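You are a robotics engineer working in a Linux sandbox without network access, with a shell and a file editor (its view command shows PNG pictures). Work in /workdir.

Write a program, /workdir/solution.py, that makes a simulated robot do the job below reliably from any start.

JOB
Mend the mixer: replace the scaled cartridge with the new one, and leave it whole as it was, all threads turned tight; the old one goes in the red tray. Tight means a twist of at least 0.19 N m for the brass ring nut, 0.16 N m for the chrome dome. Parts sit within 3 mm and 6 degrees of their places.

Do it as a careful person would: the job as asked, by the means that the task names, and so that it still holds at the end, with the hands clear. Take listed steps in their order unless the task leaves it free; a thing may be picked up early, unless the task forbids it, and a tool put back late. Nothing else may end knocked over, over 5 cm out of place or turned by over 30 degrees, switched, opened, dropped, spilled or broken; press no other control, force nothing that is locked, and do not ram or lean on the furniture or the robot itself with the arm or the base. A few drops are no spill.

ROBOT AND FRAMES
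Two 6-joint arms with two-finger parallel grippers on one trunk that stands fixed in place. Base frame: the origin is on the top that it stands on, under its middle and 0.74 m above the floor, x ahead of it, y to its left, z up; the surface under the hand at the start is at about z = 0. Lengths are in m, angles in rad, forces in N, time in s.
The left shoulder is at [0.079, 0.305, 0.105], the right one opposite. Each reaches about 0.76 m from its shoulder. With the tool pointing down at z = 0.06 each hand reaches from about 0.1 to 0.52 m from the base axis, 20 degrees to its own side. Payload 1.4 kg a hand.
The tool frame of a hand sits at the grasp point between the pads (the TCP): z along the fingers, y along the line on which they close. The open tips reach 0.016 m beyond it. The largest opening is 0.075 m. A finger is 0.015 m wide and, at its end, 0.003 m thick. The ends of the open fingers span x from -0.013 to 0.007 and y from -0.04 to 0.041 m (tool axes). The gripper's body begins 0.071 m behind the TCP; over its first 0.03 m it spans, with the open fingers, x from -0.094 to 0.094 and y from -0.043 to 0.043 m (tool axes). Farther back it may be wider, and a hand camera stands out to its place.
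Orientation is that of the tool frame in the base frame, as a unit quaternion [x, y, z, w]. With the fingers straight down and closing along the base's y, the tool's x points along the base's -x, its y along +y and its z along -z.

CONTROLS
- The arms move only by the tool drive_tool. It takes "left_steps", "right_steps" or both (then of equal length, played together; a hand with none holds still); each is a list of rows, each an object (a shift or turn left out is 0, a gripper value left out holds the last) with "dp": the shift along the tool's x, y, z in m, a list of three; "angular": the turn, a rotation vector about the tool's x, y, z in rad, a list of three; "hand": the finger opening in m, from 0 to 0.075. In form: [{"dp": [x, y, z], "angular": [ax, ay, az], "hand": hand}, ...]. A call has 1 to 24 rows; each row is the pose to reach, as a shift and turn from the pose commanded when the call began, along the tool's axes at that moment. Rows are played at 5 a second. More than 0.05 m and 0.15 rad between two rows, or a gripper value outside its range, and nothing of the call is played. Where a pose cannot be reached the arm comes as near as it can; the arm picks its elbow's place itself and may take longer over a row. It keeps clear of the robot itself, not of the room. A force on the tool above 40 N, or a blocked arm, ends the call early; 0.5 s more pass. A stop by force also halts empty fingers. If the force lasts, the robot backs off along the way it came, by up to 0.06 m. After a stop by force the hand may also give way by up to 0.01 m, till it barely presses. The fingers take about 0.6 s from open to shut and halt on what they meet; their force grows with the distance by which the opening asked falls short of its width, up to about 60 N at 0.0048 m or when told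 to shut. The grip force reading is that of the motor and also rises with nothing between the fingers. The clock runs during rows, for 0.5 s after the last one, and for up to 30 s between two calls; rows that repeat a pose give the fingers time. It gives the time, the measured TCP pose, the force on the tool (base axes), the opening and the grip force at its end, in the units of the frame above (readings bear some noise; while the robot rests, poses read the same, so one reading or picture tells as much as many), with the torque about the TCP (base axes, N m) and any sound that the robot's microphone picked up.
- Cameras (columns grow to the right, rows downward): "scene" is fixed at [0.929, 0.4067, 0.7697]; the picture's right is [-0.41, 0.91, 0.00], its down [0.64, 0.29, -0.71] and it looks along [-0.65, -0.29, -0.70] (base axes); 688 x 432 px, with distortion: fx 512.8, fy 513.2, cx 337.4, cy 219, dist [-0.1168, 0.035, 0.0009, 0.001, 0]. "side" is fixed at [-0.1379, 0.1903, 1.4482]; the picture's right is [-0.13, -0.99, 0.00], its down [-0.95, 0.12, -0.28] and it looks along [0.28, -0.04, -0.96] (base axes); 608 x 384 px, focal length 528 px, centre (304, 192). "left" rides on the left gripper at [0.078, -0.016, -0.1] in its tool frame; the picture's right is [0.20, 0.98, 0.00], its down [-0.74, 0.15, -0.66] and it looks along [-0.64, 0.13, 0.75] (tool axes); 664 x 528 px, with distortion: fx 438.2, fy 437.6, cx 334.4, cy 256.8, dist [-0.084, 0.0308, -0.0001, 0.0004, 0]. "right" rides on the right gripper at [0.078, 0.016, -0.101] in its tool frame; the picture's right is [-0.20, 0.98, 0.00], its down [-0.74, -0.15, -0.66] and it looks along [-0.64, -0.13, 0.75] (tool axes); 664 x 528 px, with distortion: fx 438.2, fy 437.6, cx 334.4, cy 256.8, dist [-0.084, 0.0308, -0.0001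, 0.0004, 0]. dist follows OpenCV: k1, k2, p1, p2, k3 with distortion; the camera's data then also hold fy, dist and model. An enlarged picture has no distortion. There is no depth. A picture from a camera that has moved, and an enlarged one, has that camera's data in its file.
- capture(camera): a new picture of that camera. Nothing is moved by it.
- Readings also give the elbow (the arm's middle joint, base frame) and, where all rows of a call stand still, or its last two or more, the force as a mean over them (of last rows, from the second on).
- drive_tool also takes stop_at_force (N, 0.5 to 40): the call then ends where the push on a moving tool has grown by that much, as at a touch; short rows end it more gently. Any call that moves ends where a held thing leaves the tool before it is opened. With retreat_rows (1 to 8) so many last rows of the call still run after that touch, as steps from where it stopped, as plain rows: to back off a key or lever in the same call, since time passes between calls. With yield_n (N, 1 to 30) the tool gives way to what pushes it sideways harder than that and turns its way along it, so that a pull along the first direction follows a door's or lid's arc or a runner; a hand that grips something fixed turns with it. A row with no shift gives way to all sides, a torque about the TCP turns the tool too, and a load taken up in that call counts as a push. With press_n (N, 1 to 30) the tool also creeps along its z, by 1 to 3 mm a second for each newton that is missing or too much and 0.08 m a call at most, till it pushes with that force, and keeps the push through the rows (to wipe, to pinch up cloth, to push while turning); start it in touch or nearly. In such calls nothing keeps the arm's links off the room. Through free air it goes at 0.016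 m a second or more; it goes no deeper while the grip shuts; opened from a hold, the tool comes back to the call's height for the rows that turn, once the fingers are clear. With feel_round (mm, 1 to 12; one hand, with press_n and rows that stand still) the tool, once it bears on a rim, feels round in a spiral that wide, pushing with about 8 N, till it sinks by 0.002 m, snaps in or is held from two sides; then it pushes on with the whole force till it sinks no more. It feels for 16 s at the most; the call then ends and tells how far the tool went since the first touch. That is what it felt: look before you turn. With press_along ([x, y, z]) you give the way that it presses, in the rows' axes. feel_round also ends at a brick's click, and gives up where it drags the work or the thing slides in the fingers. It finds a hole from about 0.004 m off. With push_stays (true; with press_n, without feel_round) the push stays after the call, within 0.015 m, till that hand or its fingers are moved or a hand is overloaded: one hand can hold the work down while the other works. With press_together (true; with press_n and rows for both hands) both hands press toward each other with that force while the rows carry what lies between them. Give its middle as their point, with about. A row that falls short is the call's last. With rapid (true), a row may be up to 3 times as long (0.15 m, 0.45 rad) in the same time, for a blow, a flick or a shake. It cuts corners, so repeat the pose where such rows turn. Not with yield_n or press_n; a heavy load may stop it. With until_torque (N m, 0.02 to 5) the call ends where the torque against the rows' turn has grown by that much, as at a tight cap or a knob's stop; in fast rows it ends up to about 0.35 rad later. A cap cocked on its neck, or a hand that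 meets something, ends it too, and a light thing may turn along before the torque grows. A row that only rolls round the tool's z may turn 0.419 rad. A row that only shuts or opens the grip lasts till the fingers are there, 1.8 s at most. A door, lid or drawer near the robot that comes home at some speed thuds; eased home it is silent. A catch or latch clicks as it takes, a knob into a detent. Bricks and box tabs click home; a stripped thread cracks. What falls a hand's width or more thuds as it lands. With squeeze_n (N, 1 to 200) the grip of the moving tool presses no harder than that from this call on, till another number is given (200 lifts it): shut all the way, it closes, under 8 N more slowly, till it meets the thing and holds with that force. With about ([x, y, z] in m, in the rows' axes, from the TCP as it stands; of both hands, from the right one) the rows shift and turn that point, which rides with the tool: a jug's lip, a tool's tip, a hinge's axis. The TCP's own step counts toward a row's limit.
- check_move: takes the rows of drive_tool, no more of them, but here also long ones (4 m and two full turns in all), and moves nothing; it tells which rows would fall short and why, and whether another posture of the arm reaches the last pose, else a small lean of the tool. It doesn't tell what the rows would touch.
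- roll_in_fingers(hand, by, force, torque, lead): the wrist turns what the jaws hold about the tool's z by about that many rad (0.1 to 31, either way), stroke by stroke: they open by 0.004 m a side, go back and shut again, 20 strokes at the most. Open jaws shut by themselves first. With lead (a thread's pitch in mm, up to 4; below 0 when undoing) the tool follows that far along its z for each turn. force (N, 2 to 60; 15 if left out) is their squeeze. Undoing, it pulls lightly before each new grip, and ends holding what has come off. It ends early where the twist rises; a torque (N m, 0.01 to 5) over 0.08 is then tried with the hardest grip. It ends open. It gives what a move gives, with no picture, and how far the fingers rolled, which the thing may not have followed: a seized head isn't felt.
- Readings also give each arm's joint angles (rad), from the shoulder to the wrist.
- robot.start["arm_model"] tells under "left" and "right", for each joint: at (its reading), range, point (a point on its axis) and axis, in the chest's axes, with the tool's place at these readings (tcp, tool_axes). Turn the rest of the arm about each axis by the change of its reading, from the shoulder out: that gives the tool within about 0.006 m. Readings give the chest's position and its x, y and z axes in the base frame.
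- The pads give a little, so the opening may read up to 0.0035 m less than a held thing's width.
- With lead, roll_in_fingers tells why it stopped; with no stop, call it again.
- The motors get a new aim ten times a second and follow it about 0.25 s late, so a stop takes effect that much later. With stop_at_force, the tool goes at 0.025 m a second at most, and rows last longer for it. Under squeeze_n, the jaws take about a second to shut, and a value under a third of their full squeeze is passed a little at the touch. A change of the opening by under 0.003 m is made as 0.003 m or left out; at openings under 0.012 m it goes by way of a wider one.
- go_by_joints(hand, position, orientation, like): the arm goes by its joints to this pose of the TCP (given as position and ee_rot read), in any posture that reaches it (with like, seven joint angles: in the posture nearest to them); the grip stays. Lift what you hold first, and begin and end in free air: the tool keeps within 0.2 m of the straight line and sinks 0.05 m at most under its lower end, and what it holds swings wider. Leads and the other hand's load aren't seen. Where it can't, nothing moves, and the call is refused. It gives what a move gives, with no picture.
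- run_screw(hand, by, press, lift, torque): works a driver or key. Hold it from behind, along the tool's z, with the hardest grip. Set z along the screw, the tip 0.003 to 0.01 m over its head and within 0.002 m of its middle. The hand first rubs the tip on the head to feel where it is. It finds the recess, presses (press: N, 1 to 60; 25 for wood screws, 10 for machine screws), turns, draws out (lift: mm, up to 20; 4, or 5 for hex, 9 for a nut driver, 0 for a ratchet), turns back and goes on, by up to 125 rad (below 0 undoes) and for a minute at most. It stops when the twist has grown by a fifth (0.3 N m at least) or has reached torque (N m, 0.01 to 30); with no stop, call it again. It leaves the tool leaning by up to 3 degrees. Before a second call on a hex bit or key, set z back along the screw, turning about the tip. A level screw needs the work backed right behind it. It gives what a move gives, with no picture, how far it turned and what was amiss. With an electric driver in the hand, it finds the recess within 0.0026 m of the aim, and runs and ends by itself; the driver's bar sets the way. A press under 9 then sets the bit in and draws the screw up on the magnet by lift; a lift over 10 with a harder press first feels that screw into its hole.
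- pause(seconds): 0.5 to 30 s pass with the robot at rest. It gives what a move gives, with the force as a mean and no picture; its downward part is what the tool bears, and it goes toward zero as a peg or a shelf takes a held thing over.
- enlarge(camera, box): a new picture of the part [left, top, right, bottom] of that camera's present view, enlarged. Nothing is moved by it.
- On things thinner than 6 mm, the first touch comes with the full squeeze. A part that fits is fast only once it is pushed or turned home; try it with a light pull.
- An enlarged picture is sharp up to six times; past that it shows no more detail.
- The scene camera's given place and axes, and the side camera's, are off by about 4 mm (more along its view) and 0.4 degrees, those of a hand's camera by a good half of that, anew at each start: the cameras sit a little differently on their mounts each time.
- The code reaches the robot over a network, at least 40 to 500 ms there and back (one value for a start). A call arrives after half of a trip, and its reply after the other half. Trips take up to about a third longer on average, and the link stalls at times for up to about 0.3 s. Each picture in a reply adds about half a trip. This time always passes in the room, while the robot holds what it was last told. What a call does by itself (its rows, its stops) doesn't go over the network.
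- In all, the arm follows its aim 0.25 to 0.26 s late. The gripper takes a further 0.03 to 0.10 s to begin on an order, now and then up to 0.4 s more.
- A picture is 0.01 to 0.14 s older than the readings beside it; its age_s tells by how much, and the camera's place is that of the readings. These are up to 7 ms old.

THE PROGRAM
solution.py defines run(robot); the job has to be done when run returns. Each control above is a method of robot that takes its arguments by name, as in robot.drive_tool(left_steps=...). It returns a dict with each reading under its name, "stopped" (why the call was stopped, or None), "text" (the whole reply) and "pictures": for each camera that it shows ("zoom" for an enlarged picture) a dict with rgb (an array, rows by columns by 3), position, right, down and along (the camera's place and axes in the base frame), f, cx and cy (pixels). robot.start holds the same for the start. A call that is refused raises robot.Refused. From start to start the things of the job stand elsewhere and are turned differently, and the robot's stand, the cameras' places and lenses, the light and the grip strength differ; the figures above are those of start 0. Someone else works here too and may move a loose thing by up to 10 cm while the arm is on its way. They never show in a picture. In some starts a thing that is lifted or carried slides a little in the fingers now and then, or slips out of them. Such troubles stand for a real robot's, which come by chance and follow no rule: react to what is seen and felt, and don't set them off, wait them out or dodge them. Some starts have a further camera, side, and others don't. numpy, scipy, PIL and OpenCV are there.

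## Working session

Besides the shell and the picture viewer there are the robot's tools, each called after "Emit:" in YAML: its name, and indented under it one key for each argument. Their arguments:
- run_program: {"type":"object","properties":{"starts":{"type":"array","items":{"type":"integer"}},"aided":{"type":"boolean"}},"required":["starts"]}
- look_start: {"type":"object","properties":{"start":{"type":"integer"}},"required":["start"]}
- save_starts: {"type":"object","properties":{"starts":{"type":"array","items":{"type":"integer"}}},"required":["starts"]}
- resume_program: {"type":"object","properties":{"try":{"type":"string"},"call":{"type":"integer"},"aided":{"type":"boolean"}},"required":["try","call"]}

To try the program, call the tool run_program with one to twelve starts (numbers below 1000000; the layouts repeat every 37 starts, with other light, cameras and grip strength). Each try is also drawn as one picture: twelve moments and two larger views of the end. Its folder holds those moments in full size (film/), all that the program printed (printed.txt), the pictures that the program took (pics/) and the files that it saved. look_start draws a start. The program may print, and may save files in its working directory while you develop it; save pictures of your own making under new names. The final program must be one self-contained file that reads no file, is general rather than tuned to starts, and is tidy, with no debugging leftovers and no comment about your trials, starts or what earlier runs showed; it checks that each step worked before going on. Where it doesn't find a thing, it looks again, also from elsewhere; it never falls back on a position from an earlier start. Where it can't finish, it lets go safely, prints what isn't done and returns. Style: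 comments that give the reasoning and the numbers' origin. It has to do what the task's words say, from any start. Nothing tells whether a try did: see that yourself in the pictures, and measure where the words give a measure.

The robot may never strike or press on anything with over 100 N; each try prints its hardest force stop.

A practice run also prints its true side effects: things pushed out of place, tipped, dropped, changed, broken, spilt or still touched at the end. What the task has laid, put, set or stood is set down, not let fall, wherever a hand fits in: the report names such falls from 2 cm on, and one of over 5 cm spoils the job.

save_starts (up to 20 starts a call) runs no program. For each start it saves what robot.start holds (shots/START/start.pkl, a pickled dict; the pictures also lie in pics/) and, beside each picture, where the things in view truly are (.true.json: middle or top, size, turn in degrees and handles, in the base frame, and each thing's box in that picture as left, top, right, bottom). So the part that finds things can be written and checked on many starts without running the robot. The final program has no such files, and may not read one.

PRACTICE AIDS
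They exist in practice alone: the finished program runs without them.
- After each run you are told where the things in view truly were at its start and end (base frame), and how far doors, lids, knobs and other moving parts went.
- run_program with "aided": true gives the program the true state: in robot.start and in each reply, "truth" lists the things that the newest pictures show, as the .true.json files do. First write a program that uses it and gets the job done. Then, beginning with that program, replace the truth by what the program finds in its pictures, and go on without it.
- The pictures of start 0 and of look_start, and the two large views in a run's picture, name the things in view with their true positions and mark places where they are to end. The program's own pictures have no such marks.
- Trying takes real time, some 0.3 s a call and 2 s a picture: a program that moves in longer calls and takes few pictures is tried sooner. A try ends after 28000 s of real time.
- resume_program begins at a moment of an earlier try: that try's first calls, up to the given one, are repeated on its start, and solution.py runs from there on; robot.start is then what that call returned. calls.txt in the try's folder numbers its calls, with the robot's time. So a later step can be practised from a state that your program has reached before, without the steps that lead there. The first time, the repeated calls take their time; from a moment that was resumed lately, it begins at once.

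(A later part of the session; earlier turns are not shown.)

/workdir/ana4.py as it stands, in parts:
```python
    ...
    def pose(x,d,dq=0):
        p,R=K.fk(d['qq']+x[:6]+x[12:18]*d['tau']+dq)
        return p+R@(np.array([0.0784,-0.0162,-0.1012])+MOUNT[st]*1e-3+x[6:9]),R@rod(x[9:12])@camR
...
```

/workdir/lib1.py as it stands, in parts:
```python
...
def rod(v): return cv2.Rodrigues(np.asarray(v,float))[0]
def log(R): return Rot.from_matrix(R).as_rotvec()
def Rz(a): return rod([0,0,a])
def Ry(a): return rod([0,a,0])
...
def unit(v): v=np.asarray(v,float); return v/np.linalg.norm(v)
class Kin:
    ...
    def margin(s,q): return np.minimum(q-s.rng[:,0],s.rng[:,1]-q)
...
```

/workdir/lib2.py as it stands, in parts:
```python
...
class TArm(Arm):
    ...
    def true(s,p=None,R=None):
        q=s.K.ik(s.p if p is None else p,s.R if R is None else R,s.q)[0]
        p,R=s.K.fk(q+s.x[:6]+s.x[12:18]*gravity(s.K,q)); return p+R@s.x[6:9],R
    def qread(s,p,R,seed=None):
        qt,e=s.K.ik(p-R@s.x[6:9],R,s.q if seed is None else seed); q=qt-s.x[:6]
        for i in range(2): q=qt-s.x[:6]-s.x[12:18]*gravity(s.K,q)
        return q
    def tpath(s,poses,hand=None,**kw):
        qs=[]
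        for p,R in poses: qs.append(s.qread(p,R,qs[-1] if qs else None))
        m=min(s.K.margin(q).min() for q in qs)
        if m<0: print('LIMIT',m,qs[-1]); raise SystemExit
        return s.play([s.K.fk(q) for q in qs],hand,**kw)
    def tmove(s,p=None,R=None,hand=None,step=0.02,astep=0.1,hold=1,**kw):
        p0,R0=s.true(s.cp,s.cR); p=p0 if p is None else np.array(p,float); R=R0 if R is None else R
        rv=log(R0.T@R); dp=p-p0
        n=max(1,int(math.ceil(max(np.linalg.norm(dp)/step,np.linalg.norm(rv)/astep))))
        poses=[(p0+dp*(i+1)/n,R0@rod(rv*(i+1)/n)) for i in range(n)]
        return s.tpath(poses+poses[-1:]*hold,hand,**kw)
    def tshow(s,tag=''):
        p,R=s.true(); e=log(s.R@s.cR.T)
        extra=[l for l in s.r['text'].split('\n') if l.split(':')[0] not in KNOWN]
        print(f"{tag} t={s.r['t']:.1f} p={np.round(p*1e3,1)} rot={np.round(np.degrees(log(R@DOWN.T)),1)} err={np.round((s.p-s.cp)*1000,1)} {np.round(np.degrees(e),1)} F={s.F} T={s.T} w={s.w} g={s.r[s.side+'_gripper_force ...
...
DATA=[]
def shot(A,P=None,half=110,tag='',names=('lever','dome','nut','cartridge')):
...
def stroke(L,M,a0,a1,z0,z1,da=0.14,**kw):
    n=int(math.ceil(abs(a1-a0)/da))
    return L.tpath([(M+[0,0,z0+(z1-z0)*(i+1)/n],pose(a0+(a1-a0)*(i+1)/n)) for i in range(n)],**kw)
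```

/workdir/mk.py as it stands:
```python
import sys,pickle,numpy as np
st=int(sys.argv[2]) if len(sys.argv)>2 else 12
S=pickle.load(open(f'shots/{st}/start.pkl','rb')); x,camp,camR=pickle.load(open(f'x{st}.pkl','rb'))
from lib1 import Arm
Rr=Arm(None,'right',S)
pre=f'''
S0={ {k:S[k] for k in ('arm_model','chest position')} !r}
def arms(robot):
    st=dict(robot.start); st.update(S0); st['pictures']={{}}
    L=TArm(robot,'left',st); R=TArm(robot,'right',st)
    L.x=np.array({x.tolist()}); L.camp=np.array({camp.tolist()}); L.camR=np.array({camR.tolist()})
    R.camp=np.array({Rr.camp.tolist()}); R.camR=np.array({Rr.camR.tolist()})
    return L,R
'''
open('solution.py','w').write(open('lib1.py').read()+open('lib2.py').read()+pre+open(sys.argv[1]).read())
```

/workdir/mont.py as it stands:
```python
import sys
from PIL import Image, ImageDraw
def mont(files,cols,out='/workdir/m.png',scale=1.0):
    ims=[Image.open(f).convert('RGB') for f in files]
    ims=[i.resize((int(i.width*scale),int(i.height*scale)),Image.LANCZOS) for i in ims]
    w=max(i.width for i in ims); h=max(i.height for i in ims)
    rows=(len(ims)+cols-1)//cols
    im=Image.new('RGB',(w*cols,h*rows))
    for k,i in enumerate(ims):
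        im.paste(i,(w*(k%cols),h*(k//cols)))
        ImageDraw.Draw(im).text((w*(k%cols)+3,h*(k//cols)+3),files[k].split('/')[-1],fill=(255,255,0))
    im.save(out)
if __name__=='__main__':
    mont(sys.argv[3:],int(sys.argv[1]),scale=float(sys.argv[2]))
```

View /workdir/runs/011_start12/film.png

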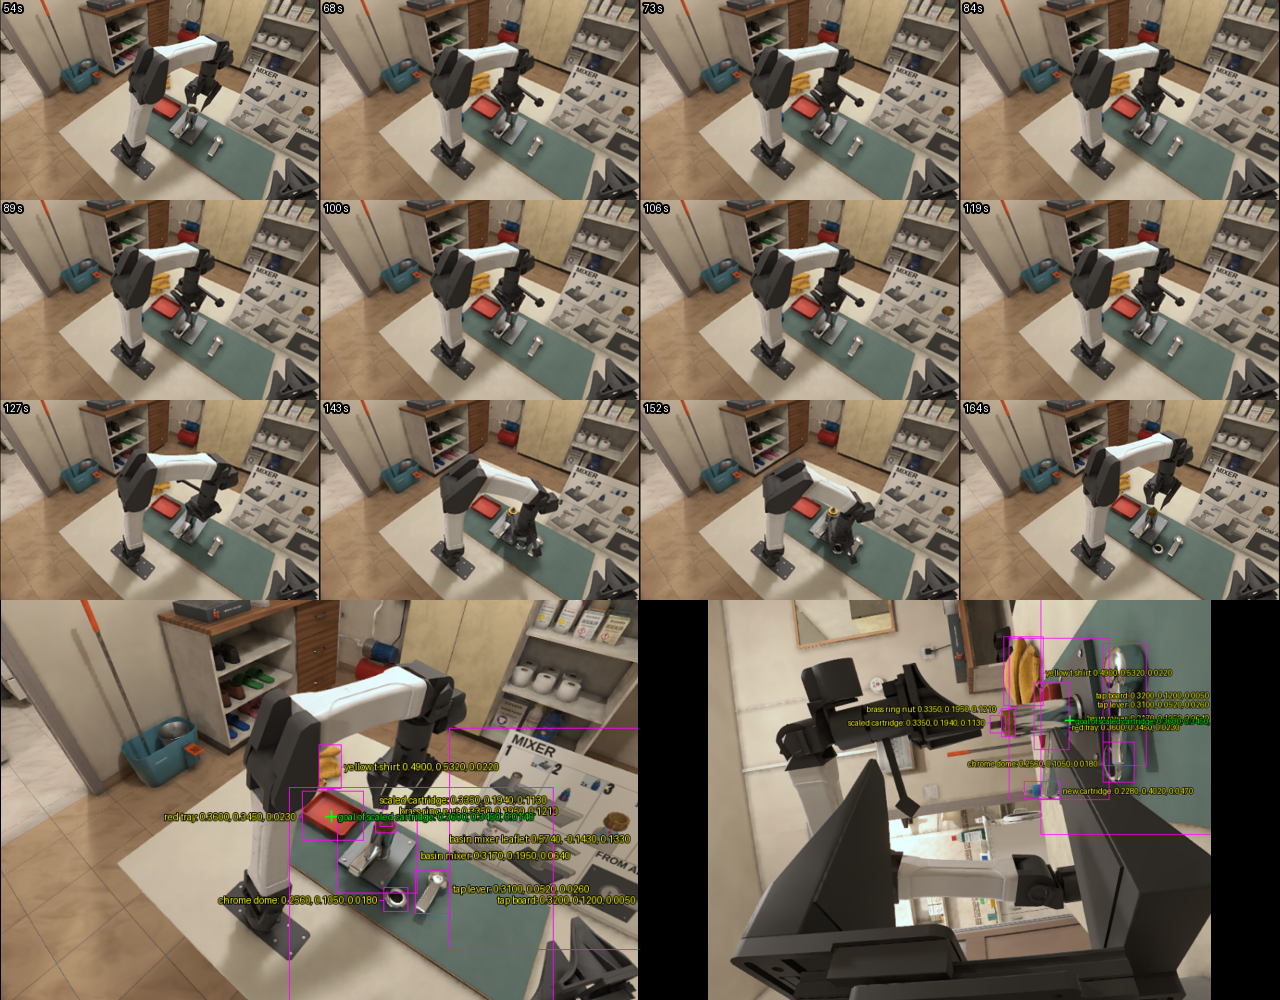

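```bash
cd /workdir; cat runs/011_start12/printed.txt | sed -n 5p; python3 mont.py 3 0.8 runs/011_start12/my_*.png; ls runs/011_start12/film; cat vis.py; cat fing.py
```

```text
set t=146.7 p=[263.  102.4  61.1] rot=[ 1.1 -3.5 34.5] err=[0. 0. 0.] [0. 0. 0.] F=[-3.5  0.6  4.4] T=[ 0.63 -0.47 -0.03] w=0.0459 g=27.2 stops so far: 2, the hardest at 44 N stopped in row 9 (left hand): the force on the tool passed its limit at 44 N (the readings are from after the stop); the commanded pose is now the measured one
00_54s.png
01_68s.png
02_73s.png
03_84s.png
04_89s.png
05_100s.png
06_106s.png
07_119s.png
08_127s.png
09_143s.png
10_152s.png
11_164s.png
from lib1 import *
from scipy.ndimage import map_coordinates
class View:
    def __init__(s,pic,C=None,R=None):
        s.rgb=np.asarray(pic['rgb']); s.h,s.w=s.rgb.shape[:2]
        s.f=pic['f']; s.fy=pic.get('fy',pic['f']); s.cx=pic['cx']; s.cy=pic['cy']; s.k=np.array(pic.get('dist',np.zeros(5)),float)
        s.C=np.array(pic['position'],float) if C is None else C
        s.R=Rot.from_matrix(np.array([pic['right'],pic['down'],pic['along']]).T).as_matrix() if R is None else R
        s.img=cv2.GaussianBlur(s.rgb.astype(np.float32),(0,0),0.8)
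    def pix(s,d):
        z=np.maximum(d[...,2],1e-3); x=d[...,0]/z; y=d[...,1]/z; k=s.k
        r2=np.minimum(x*x+y*y,2); g=1+k[0]*r2+k[1]*r2*r2
        return np.stack([s.cx+s.f*(x*g+2*k[2]*x*y+k[3]*(r2+2*x*x)),s.cy+s.fy*(y*g+k[2]*(r2+2*y*y)+2*k[3]*x*y)],-1)
    def project(s,P,C=None,R=None):
        return s.pix((np.asarray(P,float)-(s.C if C is None else C))@(s.R if R is None else R))
    def rays(s,uv):
        K=np.array([[s.f,0,s.cx],[0,s.fy,s.cy],[0,0,1]])
        n=cv2.undistortPoints(np.asarray(uv,float).reshape(-1,1,2),K,s.k).reshape(-1,2)
        return np.c_[n,np.ones(len(n))]@s.R.T
    def on_plane(s,uv,z):
        d=s.rays(uv); return s.C+d*((z-s.C[2])/d[:,2])[:,None]
    def sample(s,uv,img=None):
        img=s.img if img is None else img
        sh=uv.shape[:-1]; m=uv.reshape(-1,2).astype(np.float32); n=len(m); pad=(-n)%512
        m=np.r_[m,np.zeros((pad,2),np.float32)].reshape(-1,512,2)
        o=cv2.remap(img,m,None,cv2.INTER_LINEAR,borderMode=cv2.BORDER_REPLICATE)
        return o.reshape((-1,)+img.shape[2:])[:n].reshape(sh+img.shape[2:])
    def inside(s,uv,m=3): return (uv[...,0]>m)&(uv[...,0]<s.w-1-m)&(uv[...,1]>m)&(uv[...,1]<s.h-1-m)
def draw(view,pts,name=None,scale=1,img=None,col=(0,255,255)):
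    im=cv2.resize(view.rgb,None,fx=scale,fy=scale,interpolation=cv2.INTER_CUBIC).copy() if img is None else img
    for u,v in pts:
        if abs(u)<5000 and abs(v)<5000: cv2.circle(im,(int(((u+.5)*scale-.5)*16),int(((v+.5)*scale-.5)*16)),14,col,-1,cv2.LINE_AA,4)
    if name: cv2.imwrite(name,im[...,::-1])
    return im
from ana2 import *
# finger outline (x, y beyond half the opening, z), mm
OUT=np.array([(7.2,3.2,14.8),(7.6,7.4,-12.2),(7.7,22.4,-48.5)]); INN=np.array([(7.0,0,15.5),(-3.2,0,15.6),(-50,2.5,-35)])
def finger_pts(w):
    P=[];T=[]
    for s in(-1,1):
        for line in (OUT,INN):
            for a,b in zip(line,line[1:]):
                n=max(4,int(np.linalg.norm(b-a)/2.5))
                for u in np.linspace(0.15,0.85,n):
                    p=(a+(b-a)*u)*1e-3; P.append([p[0],s*(p[1]+w/2),p[2]]); T.append(unit((b-a)*[1,s,1])*s*(1 if line is OUT else -1))
    return np.array(P),np.array(T)
def fit_fingers(mean,pic,camp,camR,w):
    v=View(dict(pic,rgb=mean),camp,camR); g=np.log(v.img.mean(2)+10); P,T=finger_pts(w)
    def geom(d):
        uv=v.project(P,camp+d); t=v.project(P+T*1e-3,camp+d)-uv; t/=np.linalg.norm(t,axis=1)[:,None]; return uv,np.c_[t[:,1],-t[:,0]]
    o=np.arange(-7,7.1,1)*1e-3; best=(-9,)
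    for dz in o[::2]:
        for a in o:
            for b in o:
                d=camR@[a,b,dz]; uv,n=geom(d); s=np.minimum(v.sample(uv+3*n,g)-v.sample(uv-3*n,g),0.4).mean()
                if s>best[0]: best=(s,d)
    d=best[1]
    for r in (5,3,2):
        uv,n=geom(d); off,s=edges(v,uv,n,r); tgt=uv+off[:,None]*n
        rr=least_squares(lambda d:((v.project(P,camp+d)-tgt)*n).sum(1),d,loss='cauchy',f_scale=0.7,x_scale=1e-3); d=rr.x
    return d,rr.fun,v,v.project(P,camp+d),tgt,best[0]
if __name__=='__main__':
    for st in (12,13,14):
        D=pickle.load(open(f'runs/006_start{st}/data.pkl','rb'))[:10]; x,camp,camR=pickle.load(open(f'x{st}.pkl','rb'))
        m=np.mean([d['pic']['rgb'].astype(float) for d in D],0).astype(np.uint8)
        d,e,v,uv,tgt,s=fit_fingers(m,D[0]['pic'],camp,camR,0.075); print(st,d*1e3,s,np.median(abs(e))); 
        if st==13: print(np.round(e,1))
    ds=[]
    for st in range(37):
        S=pickle.load(open(f'shots/{st}/start.pkl','rb'))
        d,e,v,uv,tgt,s=fit_fingers(S['pictures']['left']['rgb'],S['pictures']['left'],camp,camR,0.075); ds.append(np.r_[d*1e3,s,np.median(abs(e))])
    ds=np.array(ds); print(ds[12:15],ds.mean(0),ds.std(0),ds.min(0),ds.max(0))
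```

View /workdir/m.png

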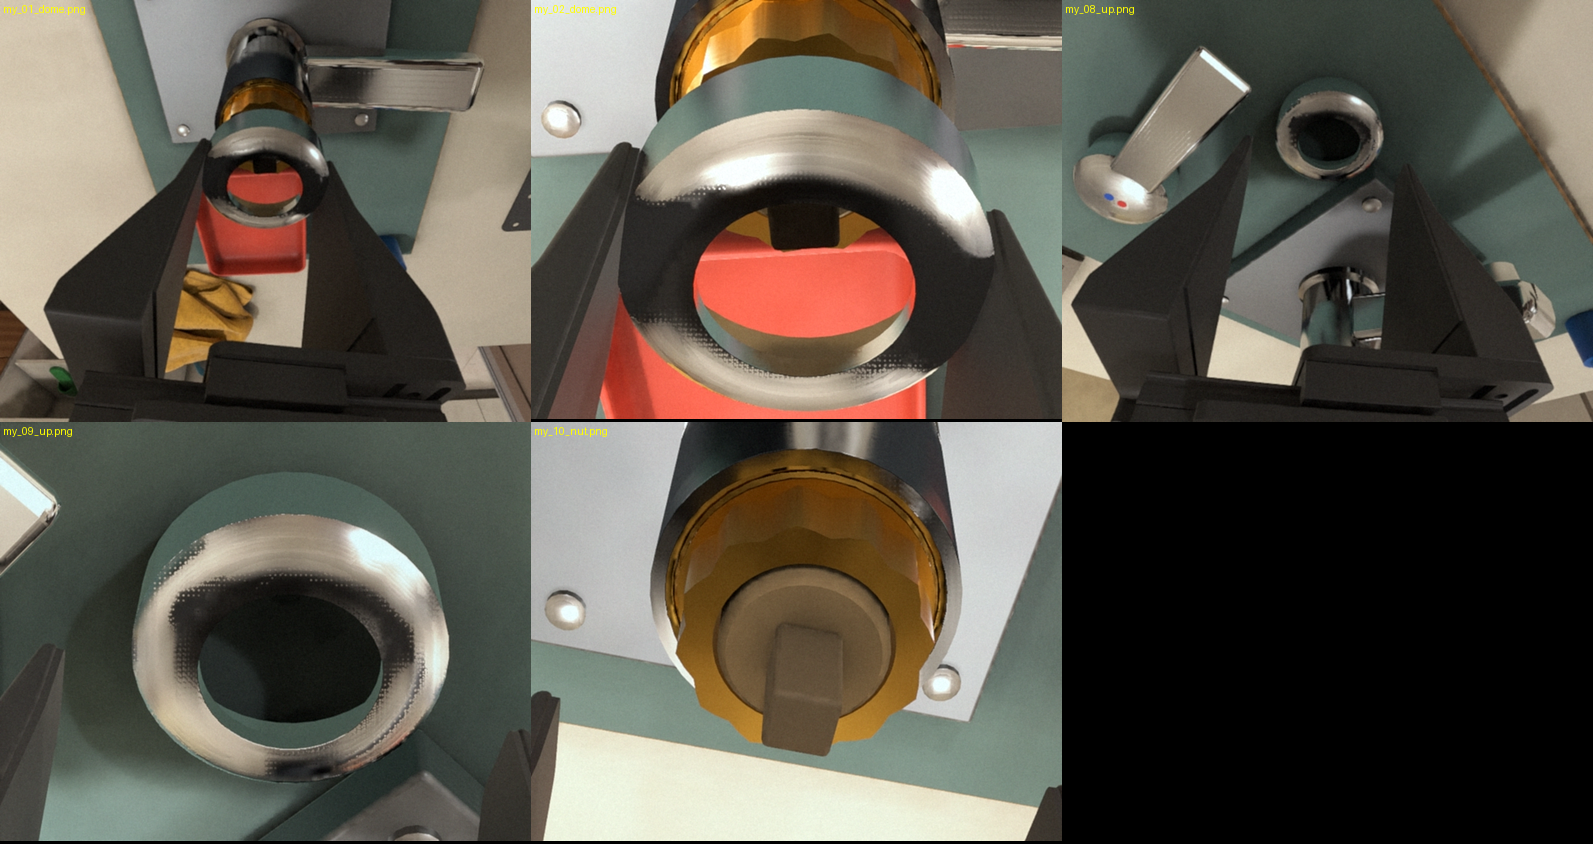

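```bash
cd /workdir; cat > e8.py <<'E'
M=np.array([0.335,0.195,0])
def side(R,P,half=45,tag='side'):
    p=R.p+R.R@R.camp; d=(R.R@R.camR).T@(np.array(P)-p); u=334+438*d[0]/d[2]; v=257+438*d[1]/d[2]
    r=R.robot.enlarge(camera='right',box=[int(u-half*1.25),int(v-half),int(u+half*1.25),int(v+half)]); pic=r['pictures']['zoom']
    DATA.append(dict(side='right',pic=pic,tag=tag)); cv2.imwrite(f'my_{len(DATA):02d}_{tag}.png',np.ascontiguousarray(pic['rgb'][...,::-1]))
def run(robot):
    L,R=arms(robot); L.tshow(); print(R.p)
    side(R,M+[0,0,0.13],70)
    a0,a1=-1.9,1.3
    z=0.139
    L.tmove(M+[0,0,0.165],pose(0))
    stroke(L,M,0,a0,0.165,0.165);shot(L,M+[0,0,0.13],100,tag='nut',names=[]); L.tmove(M+[0,0,z],pose(a0),step=0.005,hand=0.05)
    side(R,M+[0,0,0.13],70)
    for k in range(12):
        L.tmove(hand=0.0,hold=3,squeeze_n=30); L.tshow('grip')
        if k==0: side(R,M+[0,0,0.13],70)
        stroke(L,M,a0,a1,z,z+0.001); L.tshow('turn'); shot(L,names=['nut'])
        L.tmove(M+[0,0,z+0.006],step=0.002,hold=2); L.tshow('pull')
        if L.true()[0][2]>z+0.004: shot(L,tag='nut',names=['scaled','nut']); break
        z+=0.0007
        L.tmove(M+[0,0,z]); L.tmove(hand=0.05,hold=2); stroke(L,M,a1,a0,z,z,da=0.4,rapid=True); L.tmove(hold=1)
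    side(R,M+[0,0,0.13],70)
E
python3 mk.py e8.py
```

```text
(no output)
```

Emit:
resume_program:
  try: "011_start12"
  call: 102
  aided: true

```text
start 12: the program ran to its end; ended at 279 s after 61 calls; force stops 2, the hardest at 44 N; side effects: bm nut is still touched; picture: runs/012_start12/film.png
truly, at the start (base frame, m): new cartridge middle [0.228, 0.402, 0.047], turned -3.0 degrees; chrome dome middle [0.335, 0.195, 0.126], turned -180.0 degrees; tap lever middle [0.299, 0.195, 0.152], turned -180.0 degrees; scrap top [0.36, 0.345, 0.014], turned -90.0 degrees; red tray middle [0.36, 0.345, 0.023], turned -90.0 degrees; basin mixer middle [0.317, 0.195, 0.064], turned -180.0 degrees; tap board middle [0.32, 0.12, 0.005], turned -90.0 degrees; basin mixer leaflet middle [0.574, -0.143, 0.133], turned -87.0 degrees; yellow t-shirt middle [0.49, 0.532, 0.022], its own corners (two of the hem, then the upper outer ends) [[0.513, 0.481, 0.003], [0.484, 0.536, 0.002], [0.552, 0.564, 0.001], [0.375, 0.488, 0.002]], the middle of its top edge [0.455, 0.577, 0.002], 22% lying open
truly, at the end (base frame, m): new cartridge middle [0.228, 0.402, 0.047], turned -3.0 degrees; brass ring nut middle [0.335, 0.195, 0.132], turned -13.0 degrees; chrome dome middle [0.256, 0.105, 0.018], turned -77.0 degrees; tap lever middle [0.31, 0.052, 0.026], turned 179.0 degrees; scaled cartridge middle [0.335, 0.194, 0.113], turned -180.0 degrees; scrap top [0.36, 0.345, 0.014], turned -90.0 degrees; basin mixer middle [0.317, 0.195, 0.064], turned -180.0 degrees; tap board middle [0.32, 0.12, 0.005], turned -90.0 degrees; red tray middle [0.36, 0.345, 0.023], turned -90.0 degrees; basin mixer leaflet middle [0.574, -0.143, 0.133], turned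 -87.0 degrees; yellow t-shirt middle [0.49, 0.532, 0.022], its own corners (two of the hem, then the upper outer ends) [[0.513, 0.481, 0.003], [0.484, 0.536, 0.002], [0.552, 0.564, 0.001], [0.375, 0.488, 0.002]], the middle of its top edge [0.455, 0.577, 0.002], 22% lying open
force: [-0.08, 0.07, -0.13] stops so far: 2, the hardest at 44 N
turn t=244.1 p=[335.1 196.2 142.3] rot=[ 0.  -0.4 74.2] err=[ 0.1  1.2 -0.5] [ 0.3 -0.3 -0.3] F=[ 4.2 -3.  -0.5] T=[ 0.21  0.15 -0.04] w=0.0355 g=27.2 stops so far: 2, the hardest at 44 N
    truth brass ring nut [0.335, 0.195, 0.125] yaw -15.0 tilt 0 z [0.116, 0.134] [0.037, 0.037, 0.018] {}
pull t=246.1 p=[335.3 195.6 143.2] rot=[ 0.5  0.  74.2] err=[ 0.2  0.6 -4.6] [ 0.4  0.3 -0.3] F=[ -3.1  -0.2 -14.5] T=[-0.21 -0.23  0.01] w=0.0355 g=27.2 left_mean force: [-5.06, 0.43, -15.82] right_mean force: [-0.14, 0.03, 0.22] stops so far: 2, the hardest at 44 N
grip t=254.8 p=[335.6 194.3 142. ] rot=[  -0.    -0.3 -109. ] err=[ 0.6 -0.7 -0.4] [-0.2 -0.2 -0.1] F=[ 1.4 -0.2  1.6] T=[0.   0.05 0.03] w=0.0359 g=25.6 left_mean force: [0.77, -0.29, 1.01] right_mean force: [-0.03, -0.09, -0.15] stops so far: 2, the hardest at 44 N
turn t=260.2 p=[335.4 196.3 142.7] rot=[ 0.1 -0.4 73.9] err=[ 0.4  1.3 -0.8] [ 0.4 -0.3 -0.6] F=[ 3.5 -1.   3.9] T=[ 0.21  0.21 -0.07] w=0.0355 g=26.8 stops so far: 2, the hardest at 44 N
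    truth brass ring nut [0.335, 0.195, 0.126] yaw 165.0 tilt 0 z [0.117, 0.135] [0.037, 0.037, 0.018] {}
pull t=262.2 p=[335.4 196.2 143.6] rot=[ 0.4 -0.1 74.4] err=[ 0.3  1.2 -4.9] [ 0.3  0.1 -0.1] F=[ -6.6   0.3 -16. ] T=[-0.18 -0.25  0.07] w=0.0355 g=26.5 left_mean force: [-6.62, 0.34, -16.81] right_mean force: [0.0, -0.05, -0.07] stops so far: 2, the hardest at 44 N
grip t=270.8 p=[335.4 194.2 142.8] rot=[  -0.    -0.1 -109. ] err=[ 0.4 -0.8 -0.3] [-0.  -0.  -0.1] F=[ 0.4 -0.2  1.9] T=[-0.05 -0.04  0.02] w=0.0359 g=26.7 left_mean force: [0.61, -0.04, 1.05] right_mean force: [0.21, -0.05, -0.03] stops so far: 2, the hardest at 44 N
turn t=276.2 p=[334.8 195.2 143.6] rot=[ 0.  -0.5 74.2] err=[-0.2  0.2 -0.6] [ 0.3 -0.3 -0.3] F=[ 4.7 -0.4  2.1] T=[-0.03  0.05 -0.02] w=0.0355 g=26.2 stops so far: 2, the hardest at 44 N
    truth brass ring nut [0.335, 0.195, 0.127] yaw -13.0 tilt 1 z [0.117, 0.136] [0.037, 0.037, 0.018] {}
pull t=278.2 p=[335.6 195.5 148.6] rot=[ 0.  -0.5 74.4] err=[ 0.6  0.4 -0.6] [ 0.3 -0.3 -0.1] F=[-0.9  0.2 -2.5] T=[ 0.02 -0.01  0.  ] w=0.0355 g=25.6 left_mean force: [-1.54, 0.25, -2.19] right_mean force: [0.15, 0.03, -0.09] stops so far: 2, the hardest at 44 N
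    truth brass ring nut [0.335, 0.195, 0.132] yaw -13.0 tilt 1 z [0.122, 0.141] [0.037, 0.037, 0.018] {}
    truth scaled cartridge [0.335, 0.194, 0.113] yaw -180.0 tilt 0 z [0.076, 0.149] [0.035, 0.037, 0.073] {}
```

```bash
cd /workdir; cut -c1-175 runs/012_start12/printed.txt | head -24; python3 mont.py 3 0.75 runs/012_start12/my_*.png
```

```text
 t=163.6 p=[333.4 195.8 178.3] rot=[ 0.2 -4.6  0.3] err=[0. 0. 0.] [0. 0. 0.] F=[-0.2 -0.2 -0.7] T=[0.03 0.03 0.  ] w=0.0596 g=0.1 3.21 times; it has an f, cx and cy of its ow
[ 0.2512 -0.1492  0.2003]
grip t=173.7 p=[335.7 194.7 138.6] rot=[  -0.    -0.2 -109. ] err=[ 0.7 -0.3 -0.3] [-0.1 -0.1 -0.1] F=[ 0.6 -0.3 -0.1] T=[ 0.05  0.02 -0.01] w=0.0363 g=25.8 left_mean force: [
turn t=179.4 p=[335.7 197.3 139.3] rot=[ 0.4 -0.8 74. ] err=[ 0.7  2.3 -0.7] [ 0.8 -0.4 -0.5] F=[5.7 0.  0.4] T=[-0.03  0.07 -0.05] w=0.0352 g=25.4 stops so far: 2, the hardes
    truth brass ring nut [0.335, 0.195, 0.122] yaw -16.0 tilt 0 z [0.113, 0.131] [0.037, 0.037, 0.018] {}
pull t=181.5 p=[335.8 197.3 140.1] rot=[ 0.5 -0.7 74. ] err=[ 0.8  2.3 -4.9] [ 0.8 -0.2 -0.5] F=[ -4.2   1.  -14. ] T=[-0.15 -0.13  0.01] w=0.0352 g=26.0 left_mean force: [-5.
grip t=189.9 p=[335.3 193.7 139. ] rot=[  -0.    -0.2 -109.1] err=[ 0.3 -1.3 -0.6] [-0.1 -0.1 -0.3] F=[ 0.4  0.2 -0.1] T=[0.03 0.02 0.04] w=0.0355 g=26.0 left_mean force: [-0.
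turn t=195.3 p=[335.5 196.1 139.6] rot=[ 0.1 -0.4 73.6] err=[ 0.5  1.1 -1.1] [ 0.4 -0.3 -0.8] F=[-0.2 -1.  -0.5] T=[ 0.03 -0.1  -0.01] w=0.0355 g=27.5 stops so far: 2, the har
    truth brass ring nut [0.335, 0.195, 0.123] yaw 165.0 tilt 0 z [0.114, 0.132] [0.037, 0.037, 0.018] {}
pull t=197.4 p=[335.5 196.4 140.7] rot=[ 0.5 -0.1 73.9] err=[ 0.4  1.4 -5. ] [ 0.4  0.2 -0.6] F=[ -5.1  -1.  -17.4] T=[-0.16 -0.17  0.03] w=0.0355 g=26.9 left_mean force: [-5.
grip t=206.1 p=[335.6 194.7 139.7] rot=[  -0.    -0.3 -108.7] err=[ 0.6 -0.3 -0.6] [-0.2 -0.2  0.1] F=[-1.   0.7 -0.4] T=[-0.04 -0.09  0.03] w=0.0359 g=25.4 left_mean force: [
turn t=211.5 p=[335.4 196.  140.6] rot=[ 0.1 -0.3 73.9] err=[ 0.4  1.  -0.8] [ 0.3 -0.2 -0.6] F=[ 4.7 -1.9  0.8] T=[ 0.17  0.01 -0.08] w=0.0355 g=27.3 stops so far: 2, the har
    truth brass ring nut [0.335, 0.195, 0.124] yaw -15.0 tilt 0 z [0.114, 0.133] [0.037, 0.037, 0.018] {}
pull t=213.5 p=[335.4 195.9 141.4] rot=[ 0.4 -0.1 74.1] err=[ 0.3  0.9 -5. ] [ 0.3  0.2 -0.4] F=[ -5.4   0.9 -17.1] T=[-0.23 -0.15  0.03] w=0.0355 g=26.7 left_mean force: [-5.
grip t=222.3 p=[335.5 194.7 140.8] rot=[  -0.    -0.2 -109.1] err=[ 0.5 -0.3 -0.2] [-0.1 -0.1 -0.3] F=[-0.7 -0.2  0. ] T=[0.02 0.01 0.03] w=0.0359 g=26.5 left_mean force: [-0.
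turn t=227.7 p=[335.6 195.9 141.7] rot=[ 0.1 -0.5 74.1] err=[ 0.7  0.9 -0.4] [ 0.4 -0.3 -0.4] F=[ 3.8 -2.1  0.4] T=[ 0.17  0.05 -0.04] w=0.0355 g=27.2 stops so far: 2, the har
    truth brass ring nut [0.335, 0.195, 0.124] yaw 165.0 tilt 0 z [0.115, 0.133] [0.037, 0.037, 0.018] {}
pull t=229.7 p=[335.  196.  142.3] rot=[ 0.5 -0.2 74.2] err=[-0.   1.  -4.8] [ 0.5  0.1 -0.3] F=[ -5.3   0.  -16.1] T=[-0.2  -0.19  0.02] w=0.0355 g=27.2 left_mean force: [-5.
grip t=238.6 p=[335.3 194.6 141.3] rot=[   0.3   -0.3 -108.9] err=[ 0.3 -0.4 -0.4] [-0.1 -0.3 -0. ] F=[-1.2  1.3 -0.6] T=[-0.08 -0.16  0.  ] w=0.0359 g=26.5 left_mean force: [
turn t=244.1 p=[335.1 196.2 142.3] rot=[ 0.  -0.4 74.2] err=[ 0.1  1.2 -0.5] [ 0.3 -0.3 -0.3] F=[ 4.2 -3.  -0.5] T=[ 0.21  0.15 -0.04] w=0.0355 g=27.2 stops so far: 2, the har
    truth brass ring nut [0.335, 0.195, 0.125] yaw -15.0 tilt 0 z [0.116, 0.134] [0.037, 0.037, 0.018] {}
pull t=246.1 p=[335.3 195.6 143.2] rot=[ 0.5  0.  74.2] err=[ 0.2  0.6 -4.6] [ 0.4  0.3 -0.3] F=[ -3.1  -0.2 -14.5] T=[-0.21 -0.23  0.01] w=0.0355 g=27.2 left_mean force: [-5.
grip t=254.8 p=[335.6 194.3 142. ] rot=[  -0.    -0.3 -109. ] err=[ 0.6 -0.7 -0.4] [-0.2 -0.2 -0.1] F=[ 1.4 -0.2  1.6] T=[0.   0.05 0.03] w=0.0359 g=25.6 left_mean force: [0.7
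turn t=260.2 p=[335.4 196.3 142.7] rot=[ 0.1 -0.4 73.9] err=[ 0.4  1.3 -0.8] [ 0.4 -0.3 -0.6] F=[ 3.5 -1.   3.9] T=[ 0.21  0.21 -0.07] w=0.0355 g=26.8 stops so far: 2, the har
```

View /workdir/m.png

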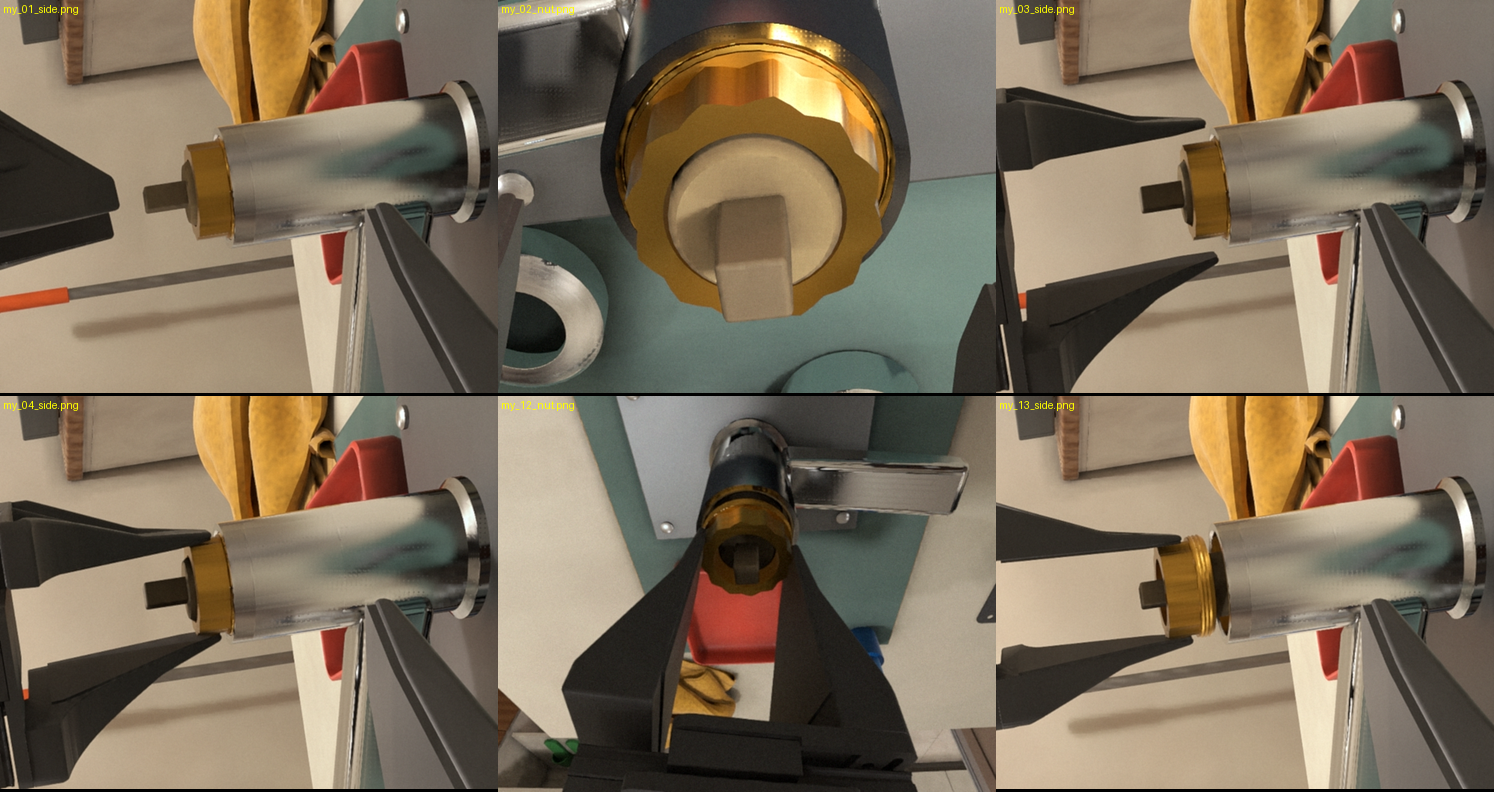

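```bash
cd /workdir; cat >> lib2.py <<'E'
def side(R,P,half=45,tag='side'):
    p=R.p+R.R@R.camp; d=(R.R@R.camR).T@(np.array(P)-p); u=334+438*d[0]/d[2]; v=257+438*d[1]/d[2]
    r=R.robot.enlarge(camera='right',box=[int(u-half*1.25),int(v-half),int(u+half*1.25),int(v+half)]); pic=r['pictures']['zoom']
    DATA.append(dict(side='right',pic=pic,tag=tag)); cv2.imwrite(f'my_{len(DATA):02d}_{tag}.png',np.ascontiguousarray(pic['rgb'][...,::-1]))
def camview(L,c,t,yaw):
    """true tool pose with camera at c looking at t, tool yaw near given"""
    c=np.array(c,float); z=unit(np.array(t)-c); x=unit(np.cross(z,[1,0.01,0.02])); Rc=np.c_[x,np.cross(z,x),z]
    best=None
    for a in np.radians(np.arange(0,360,5)):
        R=Rc@Rz(a)@L.camR.T; e=np.linalg.norm(log(R@pose(yaw).T))
        if best is None or e<best[0]: best=(e,c-R@L.camp,R)
    return best[1:]
E
sed -i 's/^        extra=\[l for l in s.r\[.text.\].split(.\\n.) if l.split(.:.)\[0\] not in KNOWN\]/        extra=[l for l in s.r["text"].split("\\n") if l.split(":")[0] not in KNOWN and not l.startswith(("right_mean","stops so","taken"))]/' lib2.py; grep -n extra= lib2.py
cat > e9.py <<'E'
M=np.array([0.335,0.195,0])
def run(robot):
    L,R=arms(robot); L.tshow()
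    L.tmove(M+[0,0,0.17],pose(1.3),step=0.005); L.tshow(); shot(L,tag='nut',names=['nut']); shot(L,M+[0,0,0.16],110,tag='nut',names=[])
    L.tmove(M+[0,0,0.18],Ry(-0.15)@pose(1.3)); L.tmove([0.25,0.0,0.17],pose(0.0)); L.tmove([0.25,0.0,0.045]); shot(L,names=['nut'])
    L.tmove([0.25,0,0.02],stop_at_force=5,step=0.002); L.tshow('set'); shot(L,names=['nut'])
    L.tmove(hand=0.06,hold=3); L.tmove([0.25,0,0.06]); shot(L,tag='up',names=['nut'])
    L.tmove([0.25,0,0.17]); L.tmove(M+[0,0,0.19],pose(-0.3,0.3)); shot(L,M+[0,0,0.13],100,tag='old',names=[])
    side(R,M+[0,0,0.13],70)
    G=M+pose(-0.3,0.3)@[-0.002,0,-0.014]
    L.tmove(G+[0,0,0.125],step=0.01,hand=0.045); L.tmove(hand=0.0,hold=4,squeeze_n=50); L.tshow('grip'); side(R,M+[0,0,0.13],70)
    for k in range(1,8):
        L.tmove(G+[0,0,0.125+0.008*k],step=0.002,hold=2); L.tshow('pull'); shot(L,names=['scaled'])
    side(R,M+[0,0,0.15],90); shot(L,tag='old',names=['scaled']); shot(L,M+[0,0,0.15],130,tag='old',names=[])
E
python3 mk.py e9.py; tail -1 runs/012_start12/calls.txt
```

```text
34:        extra=[l for l in s.r["text"].split("\n") if l.split(":")[0] not in KNOWN and not l.startswith(("right_mean","stops so","taken"))]
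163 278.8 s enlarge
```

Emit:
resume_program:
  try: "012_start12"
  call: 163
  aided: true

```text
start 12: the program ran to its end; ended at 283 s after 4 calls; force stops 0; side effects: bm nut is still touched; picture: runs/013_start12/film.png
truly, at the start (base frame, m): new cartridge middle [0.228, 0.402, 0.047], turned -3.0 degrees; chrome dome middle [0.335, 0.195, 0.126], turned -180.0 degrees; tap lever middle [0.299, 0.195, 0.152], turned -180.0 degrees; scrap top [0.36, 0.345, 0.014], turned -90.0 degrees; red tray middle [0.36, 0.345, 0.023], turned -90.0 degrees; basin mixer middle [0.317, 0.195, 0.064], turned -180.0 degrees; tap board middle [0.32, 0.12, 0.005], turned -90.0 degrees; basin mixer leaflet middle [0.574, -0.143, 0.133], turned -87.0 degrees; yellow t-shirt middle [0.49, 0.532, 0.022], its own corners (two of the hem, then the upper outer ends) [[0.513, 0.481, 0.003], [0.484, 0.536, 0.002], [0.552, 0.564, 0.001], [0.375, 0.488, 0.002]], the middle of its top edge [0.455, 0.577, 0.002], 22% lying open
truly, at the end (base frame, m): new cartridge middle [0.228, 0.402, 0.047], turned -3.0 degrees; brass ring nut middle [0.337, 0.194, 0.164], turned -12.0 degrees; chrome dome middle [0.256, 0.105, 0.018], turned -77.0 degrees; tap lever middle [0.31, 0.052, 0.026], turned 179.0 degrees; scaled cartridge middle [0.335, 0.194, 0.113], turned -180.0 degrees; scrap top [0.36, 0.345, 0.014], turned -90.0 degrees; basin mixer middle [0.317, 0.195, 0.064], turned -180.0 degrees; tap board middle [0.32, 0.12, 0.005], turned -90.0 degrees; red tray middle [0.36, 0.345, 0.023], turned -90.0 degrees; basin mixer leaflet middle [0.574, -0.143, 0.133], turned -87.0 degrees; yellow t-shirt middle [0.49, 0.532, 0.022], its own corners (two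 of the hem, then the upper outer ends) [[0.513, 0.481, 0.003], [0.484, 0.536, 0.002], [0.552, 0.564, 0.001], [0.375, 0.488, 0.002]], the middle of its top edge [0.455, 0.577, 0.002], 22% lying open
 t=278.8 p=[335.3 195.5 148.7] rot=[ 0.  -0.5 74.3] err=[0. 0. 0.] [0. 0. 0.] F=[-1.3  0.1 -2. ] T=[ 0.02 -0.03  0.01] w=0.0355 g=26.0 3.64 times; it has an f, cx and cy of its own
 t=280.9 p=[335.3 194.6 169.8] rot=[-0.1  0.  74.3] err=[ 0.2 -0.4 -0.2] [-0.1 -0.  -0.2] F=[-2.9  0.5 -2.7] T=[-0.03 -0.02 -0.02] w=0.0355 g=26.0
    truth brass ring nut [0.335, 0.193, 0.153] yaw -13.0 tilt 0 z [0.144, 0.162] [0.037, 0.037, 0.018] {}
LIMIT -0.052342621451111127 [0.9237 0.4557 1.0819 1.5882 1.5807 0.878 ]
```

```bash
cd /workdir; cut -c1-215 runs/013_start12/printed.txt | head -8; python3 mont.py 4 0.6 runs/013_start12/my_*.png
```

```text
 t=278.8 p=[335.3 195.5 148.7] rot=[ 0.  -0.5 74.3] err=[0. 0. 0.] [0. 0. 0.] F=[-1.3  0.1 -2. ] T=[ 0.02 -0.03  0.01] w=0.0355 g=26.0 3.64 times; it has an f, cx and cy of its own
 t=280.9 p=[335.3 194.6 169.8] rot=[-0.1  0.  74.3] err=[ 0.2 -0.4 -0.2] [-0.1 -0.  -0.2] F=[-2.9  0.5 -2.7] T=[-0.03 -0.02 -0.02] w=0.0355 g=26.0
    truth brass ring nut [0.335, 0.193, 0.153] yaw -13.0 tilt 0 z [0.144, 0.162] [0.037, 0.037, 0.018] {}
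LIMIT -0.052342621451111127 [0.9237 0.4557 1.0819 1.5882 1.5807 0.878 ]
```

View /workdir/m.png

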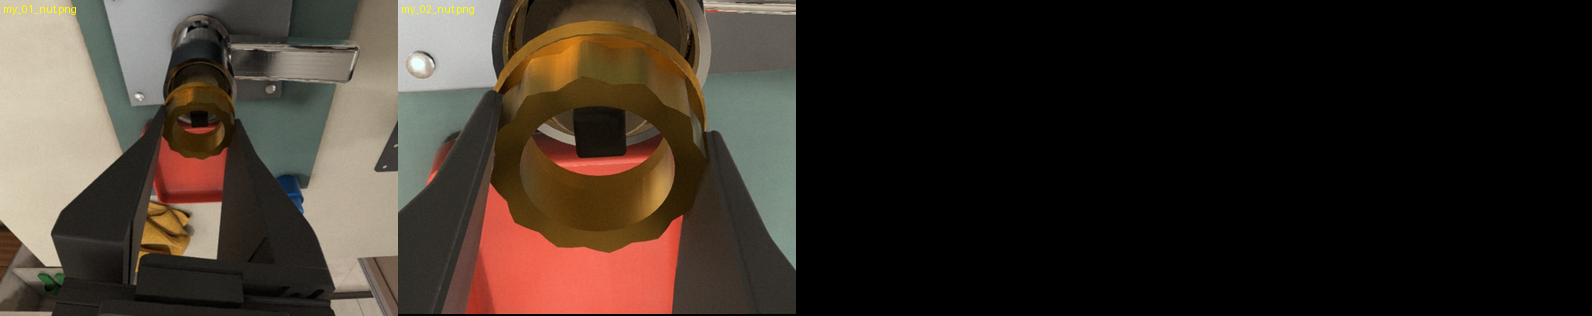

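```bash
cd /workdir; python3 - <<'E'
s=open('lib2.py').read()
s=s.replace("    def tshow(s","""    def leaned(s,p,R):
        d=unit(np.r_[(p-s.K.pt[0])[:2],0]); ax=np.cross(d,[0,0,1])
        for a in np.arange(0,1.2,0.01):
            Ra=rod(ax*a)@R
            if s.K.margin(s.qread(p,Ra))[3]>0.02: break
        return Ra
    def go(s,p,R,hand=None,step=0.03,astep=0.1,hold=1,**kw):
        p0,R0=s.true(s.cp,s.cR); p=np.array(p,float); R=s.leaned(p,R)
        rv=log(R0.T@R); dp=p-p0
        n=max(1,int(math.ceil(max(np.linalg.norm(dp)/step,np.linalg.norm(rv)/astep))))
        poses=[(p0+dp*(i+1)/n,s.leaned(p0+dp*(i+1)/n,R0@rod(rv*(i+1)/n))) for i in range(n)]
        return s.tpath(poses+poses[-1:]*hold,hand,**kw)
    def tshow(s""")
open('lib2.py','w').write(s)
s=open('e9.py').read()
s=s.replace("""    L.tmove(M+[0,0,0.17],pose(1.3),step=0.005); L.tshow(); shot(L,tag='nut',names=['nut']); shot(L,M+[0,0,0.16],110,tag='nut',names=[])
    L.tmove(M+[0,0,0.18],Ry(-0.15)@pose(1.3)); L.tmove([0.25,0.0,0.17],pose(0.0)); L.tmove([0.25,0.0,0.045]); shot(L,names=['nut'])""","""    L.go(M+[0,0,0.185],pose(1.3)); L.go([0.25,0.0,0.185],pose(-0.5)); L.go([0.25,0.0,0.045],pose(-0.5)); shot(L,names=['nut'])""")
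s=s.replace("L.tmove([0.25,0,0.17]); L.tmove(M+[0,0,0.19],pose(-0.3,0.3))","L.go([0.25,0,0.19],pose(-0.5)); L.go(M+[0,0,0.19],pose(-0.3,0.3))")
open('e9.py','w').write(s)
E
python3 mk.py e9.py; tail -1 runs/013_start12/calls.txt
```

```text
167 282.9 s drive_tool
```

Emit:
resume_program:
  try: "013_start12"
  call: 167
  aided: true

```text
start 12: the program ran to its end; ended at 326 s after 33 calls; force stops 0; side effects: bm worn is still touched; picture: runs/014_start12/film.png
truly, at the start (base frame, m): new cartridge middle [0.228, 0.402, 0.047], turned -3.0 degrees; chrome dome middle [0.335, 0.195, 0.126], turned -180.0 degrees; tap lever middle [0.299, 0.195, 0.152], turned -180.0 degrees; scrap top [0.36, 0.345, 0.014], turned -90.0 degrees; red tray middle [0.36, 0.345, 0.023], turned -90.0 degrees; basin mixer middle [0.317, 0.195, 0.064], turned -180.0 degrees; tap board middle [0.32, 0.12, 0.005], turned -90.0 degrees; basin mixer leaflet middle [0.574, -0.143, 0.133], turned -87.0 degrees; yellow t-shirt middle [0.49, 0.532, 0.022], its own corners (two of the hem, then the upper outer ends) [[0.513, 0.481, 0.003], [0.484, 0.536, 0.002], [0.552, 0.564, 0.001], [0.375, 0.488, 0.002]], the middle of its top edge [0.455, 0.577, 0.002], 22% lying open
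truly, at the end (base frame, m): new cartridge middle [0.228, 0.402, 0.047], turned -3.0 degrees; brass ring nut middle [0.251, 0.004, 0.019], turned -116.0 degrees; chrome dome middle [0.256, 0.105, 0.018], turned -77.0 degrees; tap lever middle [0.31, 0.052, 0.026], turned 179.0 degrees; scaled cartridge middle [0.336, 0.193, 0.169], turned 180.0 degrees; scrap top [0.36, 0.345, 0.014], turned -90.0 degrees; basin mixer middle [0.317, 0.195, 0.064], turned -180.0 degrees; tap board middle [0.32, 0.12, 0.005], turned -90.0 degrees; red tray middle [0.36, 0.345, 0.023], turned -90.0 degrees; basin mixer leaflet middle [0.574, -0.143, 0.133], turned -87.0 degrees; yellow t-shirt middle [0.49, 0.532, 0.022], its own corners (two of the hem, then the upper outer ends) [[0.513, 0.481, 0.003], [0.484, 0.536, 0.002], [0.552, 0.564, 0.001], [0.375, 0.488, 0.002]], the middle of its top edge [0.455, 0.577, 0.002], 22% lying open
s ring nut [0.251, 0.004, 0.019] yaw -116.0 tilt 0 z [0.01, 0.028] [0.037, 0.037, 0.018] {}
grip t=306.9 p=[333.  196.1 137.4] rot=[ -2.5 -17.  -17.3] err=[ 0.2  0.4 -1.5] [ 0.1  0.1 -0.2] F=[ 0.2 -0.5  0.5] T=[-0.02  0.03  0.06] w=0.0237 g=50.5 left_mean force: [0.33, -0.23, 1.04]
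pull t=309.3 p=[332.9 195.8 141.2] rot=[ -2.4 -16.4 -17.4] err=[-0.1  0.2 -5.8] [ 0.3  0.6 -0.3] F=[ -0.5   1.  -13.5] T=[-0.02 -0.11 -0.04] w=0.0237 g=49.8 left_mean force: [-2.12, 1.12, -14.51]
    truth scaled cartridge [0.335, 0.194, 0.115] yaw -180.0 tilt 1 z [0.079, 0.152] [0.035, 0.037, 0.073] {}
pull t=311.8 p=[332.9 195.7 149. ] rot=[ -2.4 -16.3 -17.3] err=[-0.1  0.1 -6. ] [ 0.3  0.7 -0.2] F=[ -1.6   1.6 -13. ] T=[-0.01 -0.12  0.01] w=0.0237 g=50.5 left_mean force: [-1.08, 0.75, -14.3]
    truth scaled cartridge [0.335, 0.194, 0.123] yaw -180.0 tilt 1 z [0.086, 0.16] [0.035, 0.037, 0.073] {}
pull t=314.2 p=[332.8 196.1 157.4] rot=[ -2.4 -16.3 -17.3] err=[-0.1  0.5 -5.7] [ 0.3  0.7 -0.2] F=[ -0.5   0.  -13.8] T=[ 0.   -0.11  0.02] w=0.0237 g=49.9 left_mean force: [-1.24, 0.57, -14.33]
    truth scaled cartridge [0.335, 0.194, 0.132] yaw -180.0 tilt 1 z [0.095, 0.168] [0.035, 0.037, 0.073] {}
pull t=316.6 p=[333.1 195.5 168.8] rot=[ -2.4 -16.9 -17.3] err=[ 0.2 -0.2 -2.2] [ 0.2  0.1 -0.2] F=[ 0.2 -0.4 -2.8] T=[-0.03 -0.05  0.01] w=0.0237 g=50.5 left_mean force: [-0.14, 0.06, -2.43]
    truth scaled cartridge [0.336, 0.194, 0.144] yaw -180.0 tilt 0 z [0.107, 0.18] [0.035, 0.037, 0.073] {}
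pull t=319.1 p=[333.4 195.8 177.9] rot=[ -2.5 -17.1 -17.2] err=[ 0.5  0.2 -1.1] [ 0.1 -0.1 -0.1] F=[-2.  -0.2 -1.5] T=[-0.02 -0.03 -0.02] w=0.0237 g=50.0 left_mean force: [-1.88, 1.0, -2.72]
    truth scaled cartridge [0.336, 0.194, 0.153] yaw -180.0 tilt 0 z [0.116, 0.189] [0.035, 0.037, 0.073] {}
pull t=321.6 p=[333.2 195.5 185.5] rot=[ -2.5 -17.1 -17.3] err=[ 0.3 -0.2 -1.4] [ 0.1 -0.1 -0.2] F=[-2.9  2.  -2.3] T=[-0.01 -0.04  0.01] w=0.0237 g=49.8 left_mean force: [-2.54, 1.4, -2.73]
    truth scaled cartridge [0.336, 0.194, 0.161] yaw 180.0 tilt 0 z [0.124, 0.197] [0.035, 0.037, 0.073] {}
pull t=324.1 p=[333.8 195.4 194. ] rot=[ -2.5 -17.1 -17.3] err=[ 0.9 -0.2 -1. ] [ 0.1 -0.1 -0.2] F=[-1.1  0.3 -1.2] T=[0.   0.03 0.  ] w=0.0237 g=50.2 left_mean force: [-1.37, 1.06, -2.11]
    truth scaled cartridge [0.336, 0.193, 0.169] yaw 180.0 tilt 0 z [0.133, 0.206] [0.035, 0.037, 0.073] {}
    truth scaled cartridge [0.336, 0.193, 0.169] yaw 180.0 tilt 0 z [0.133, 0.206] [0.035, 0.037, 0.073] {}
```

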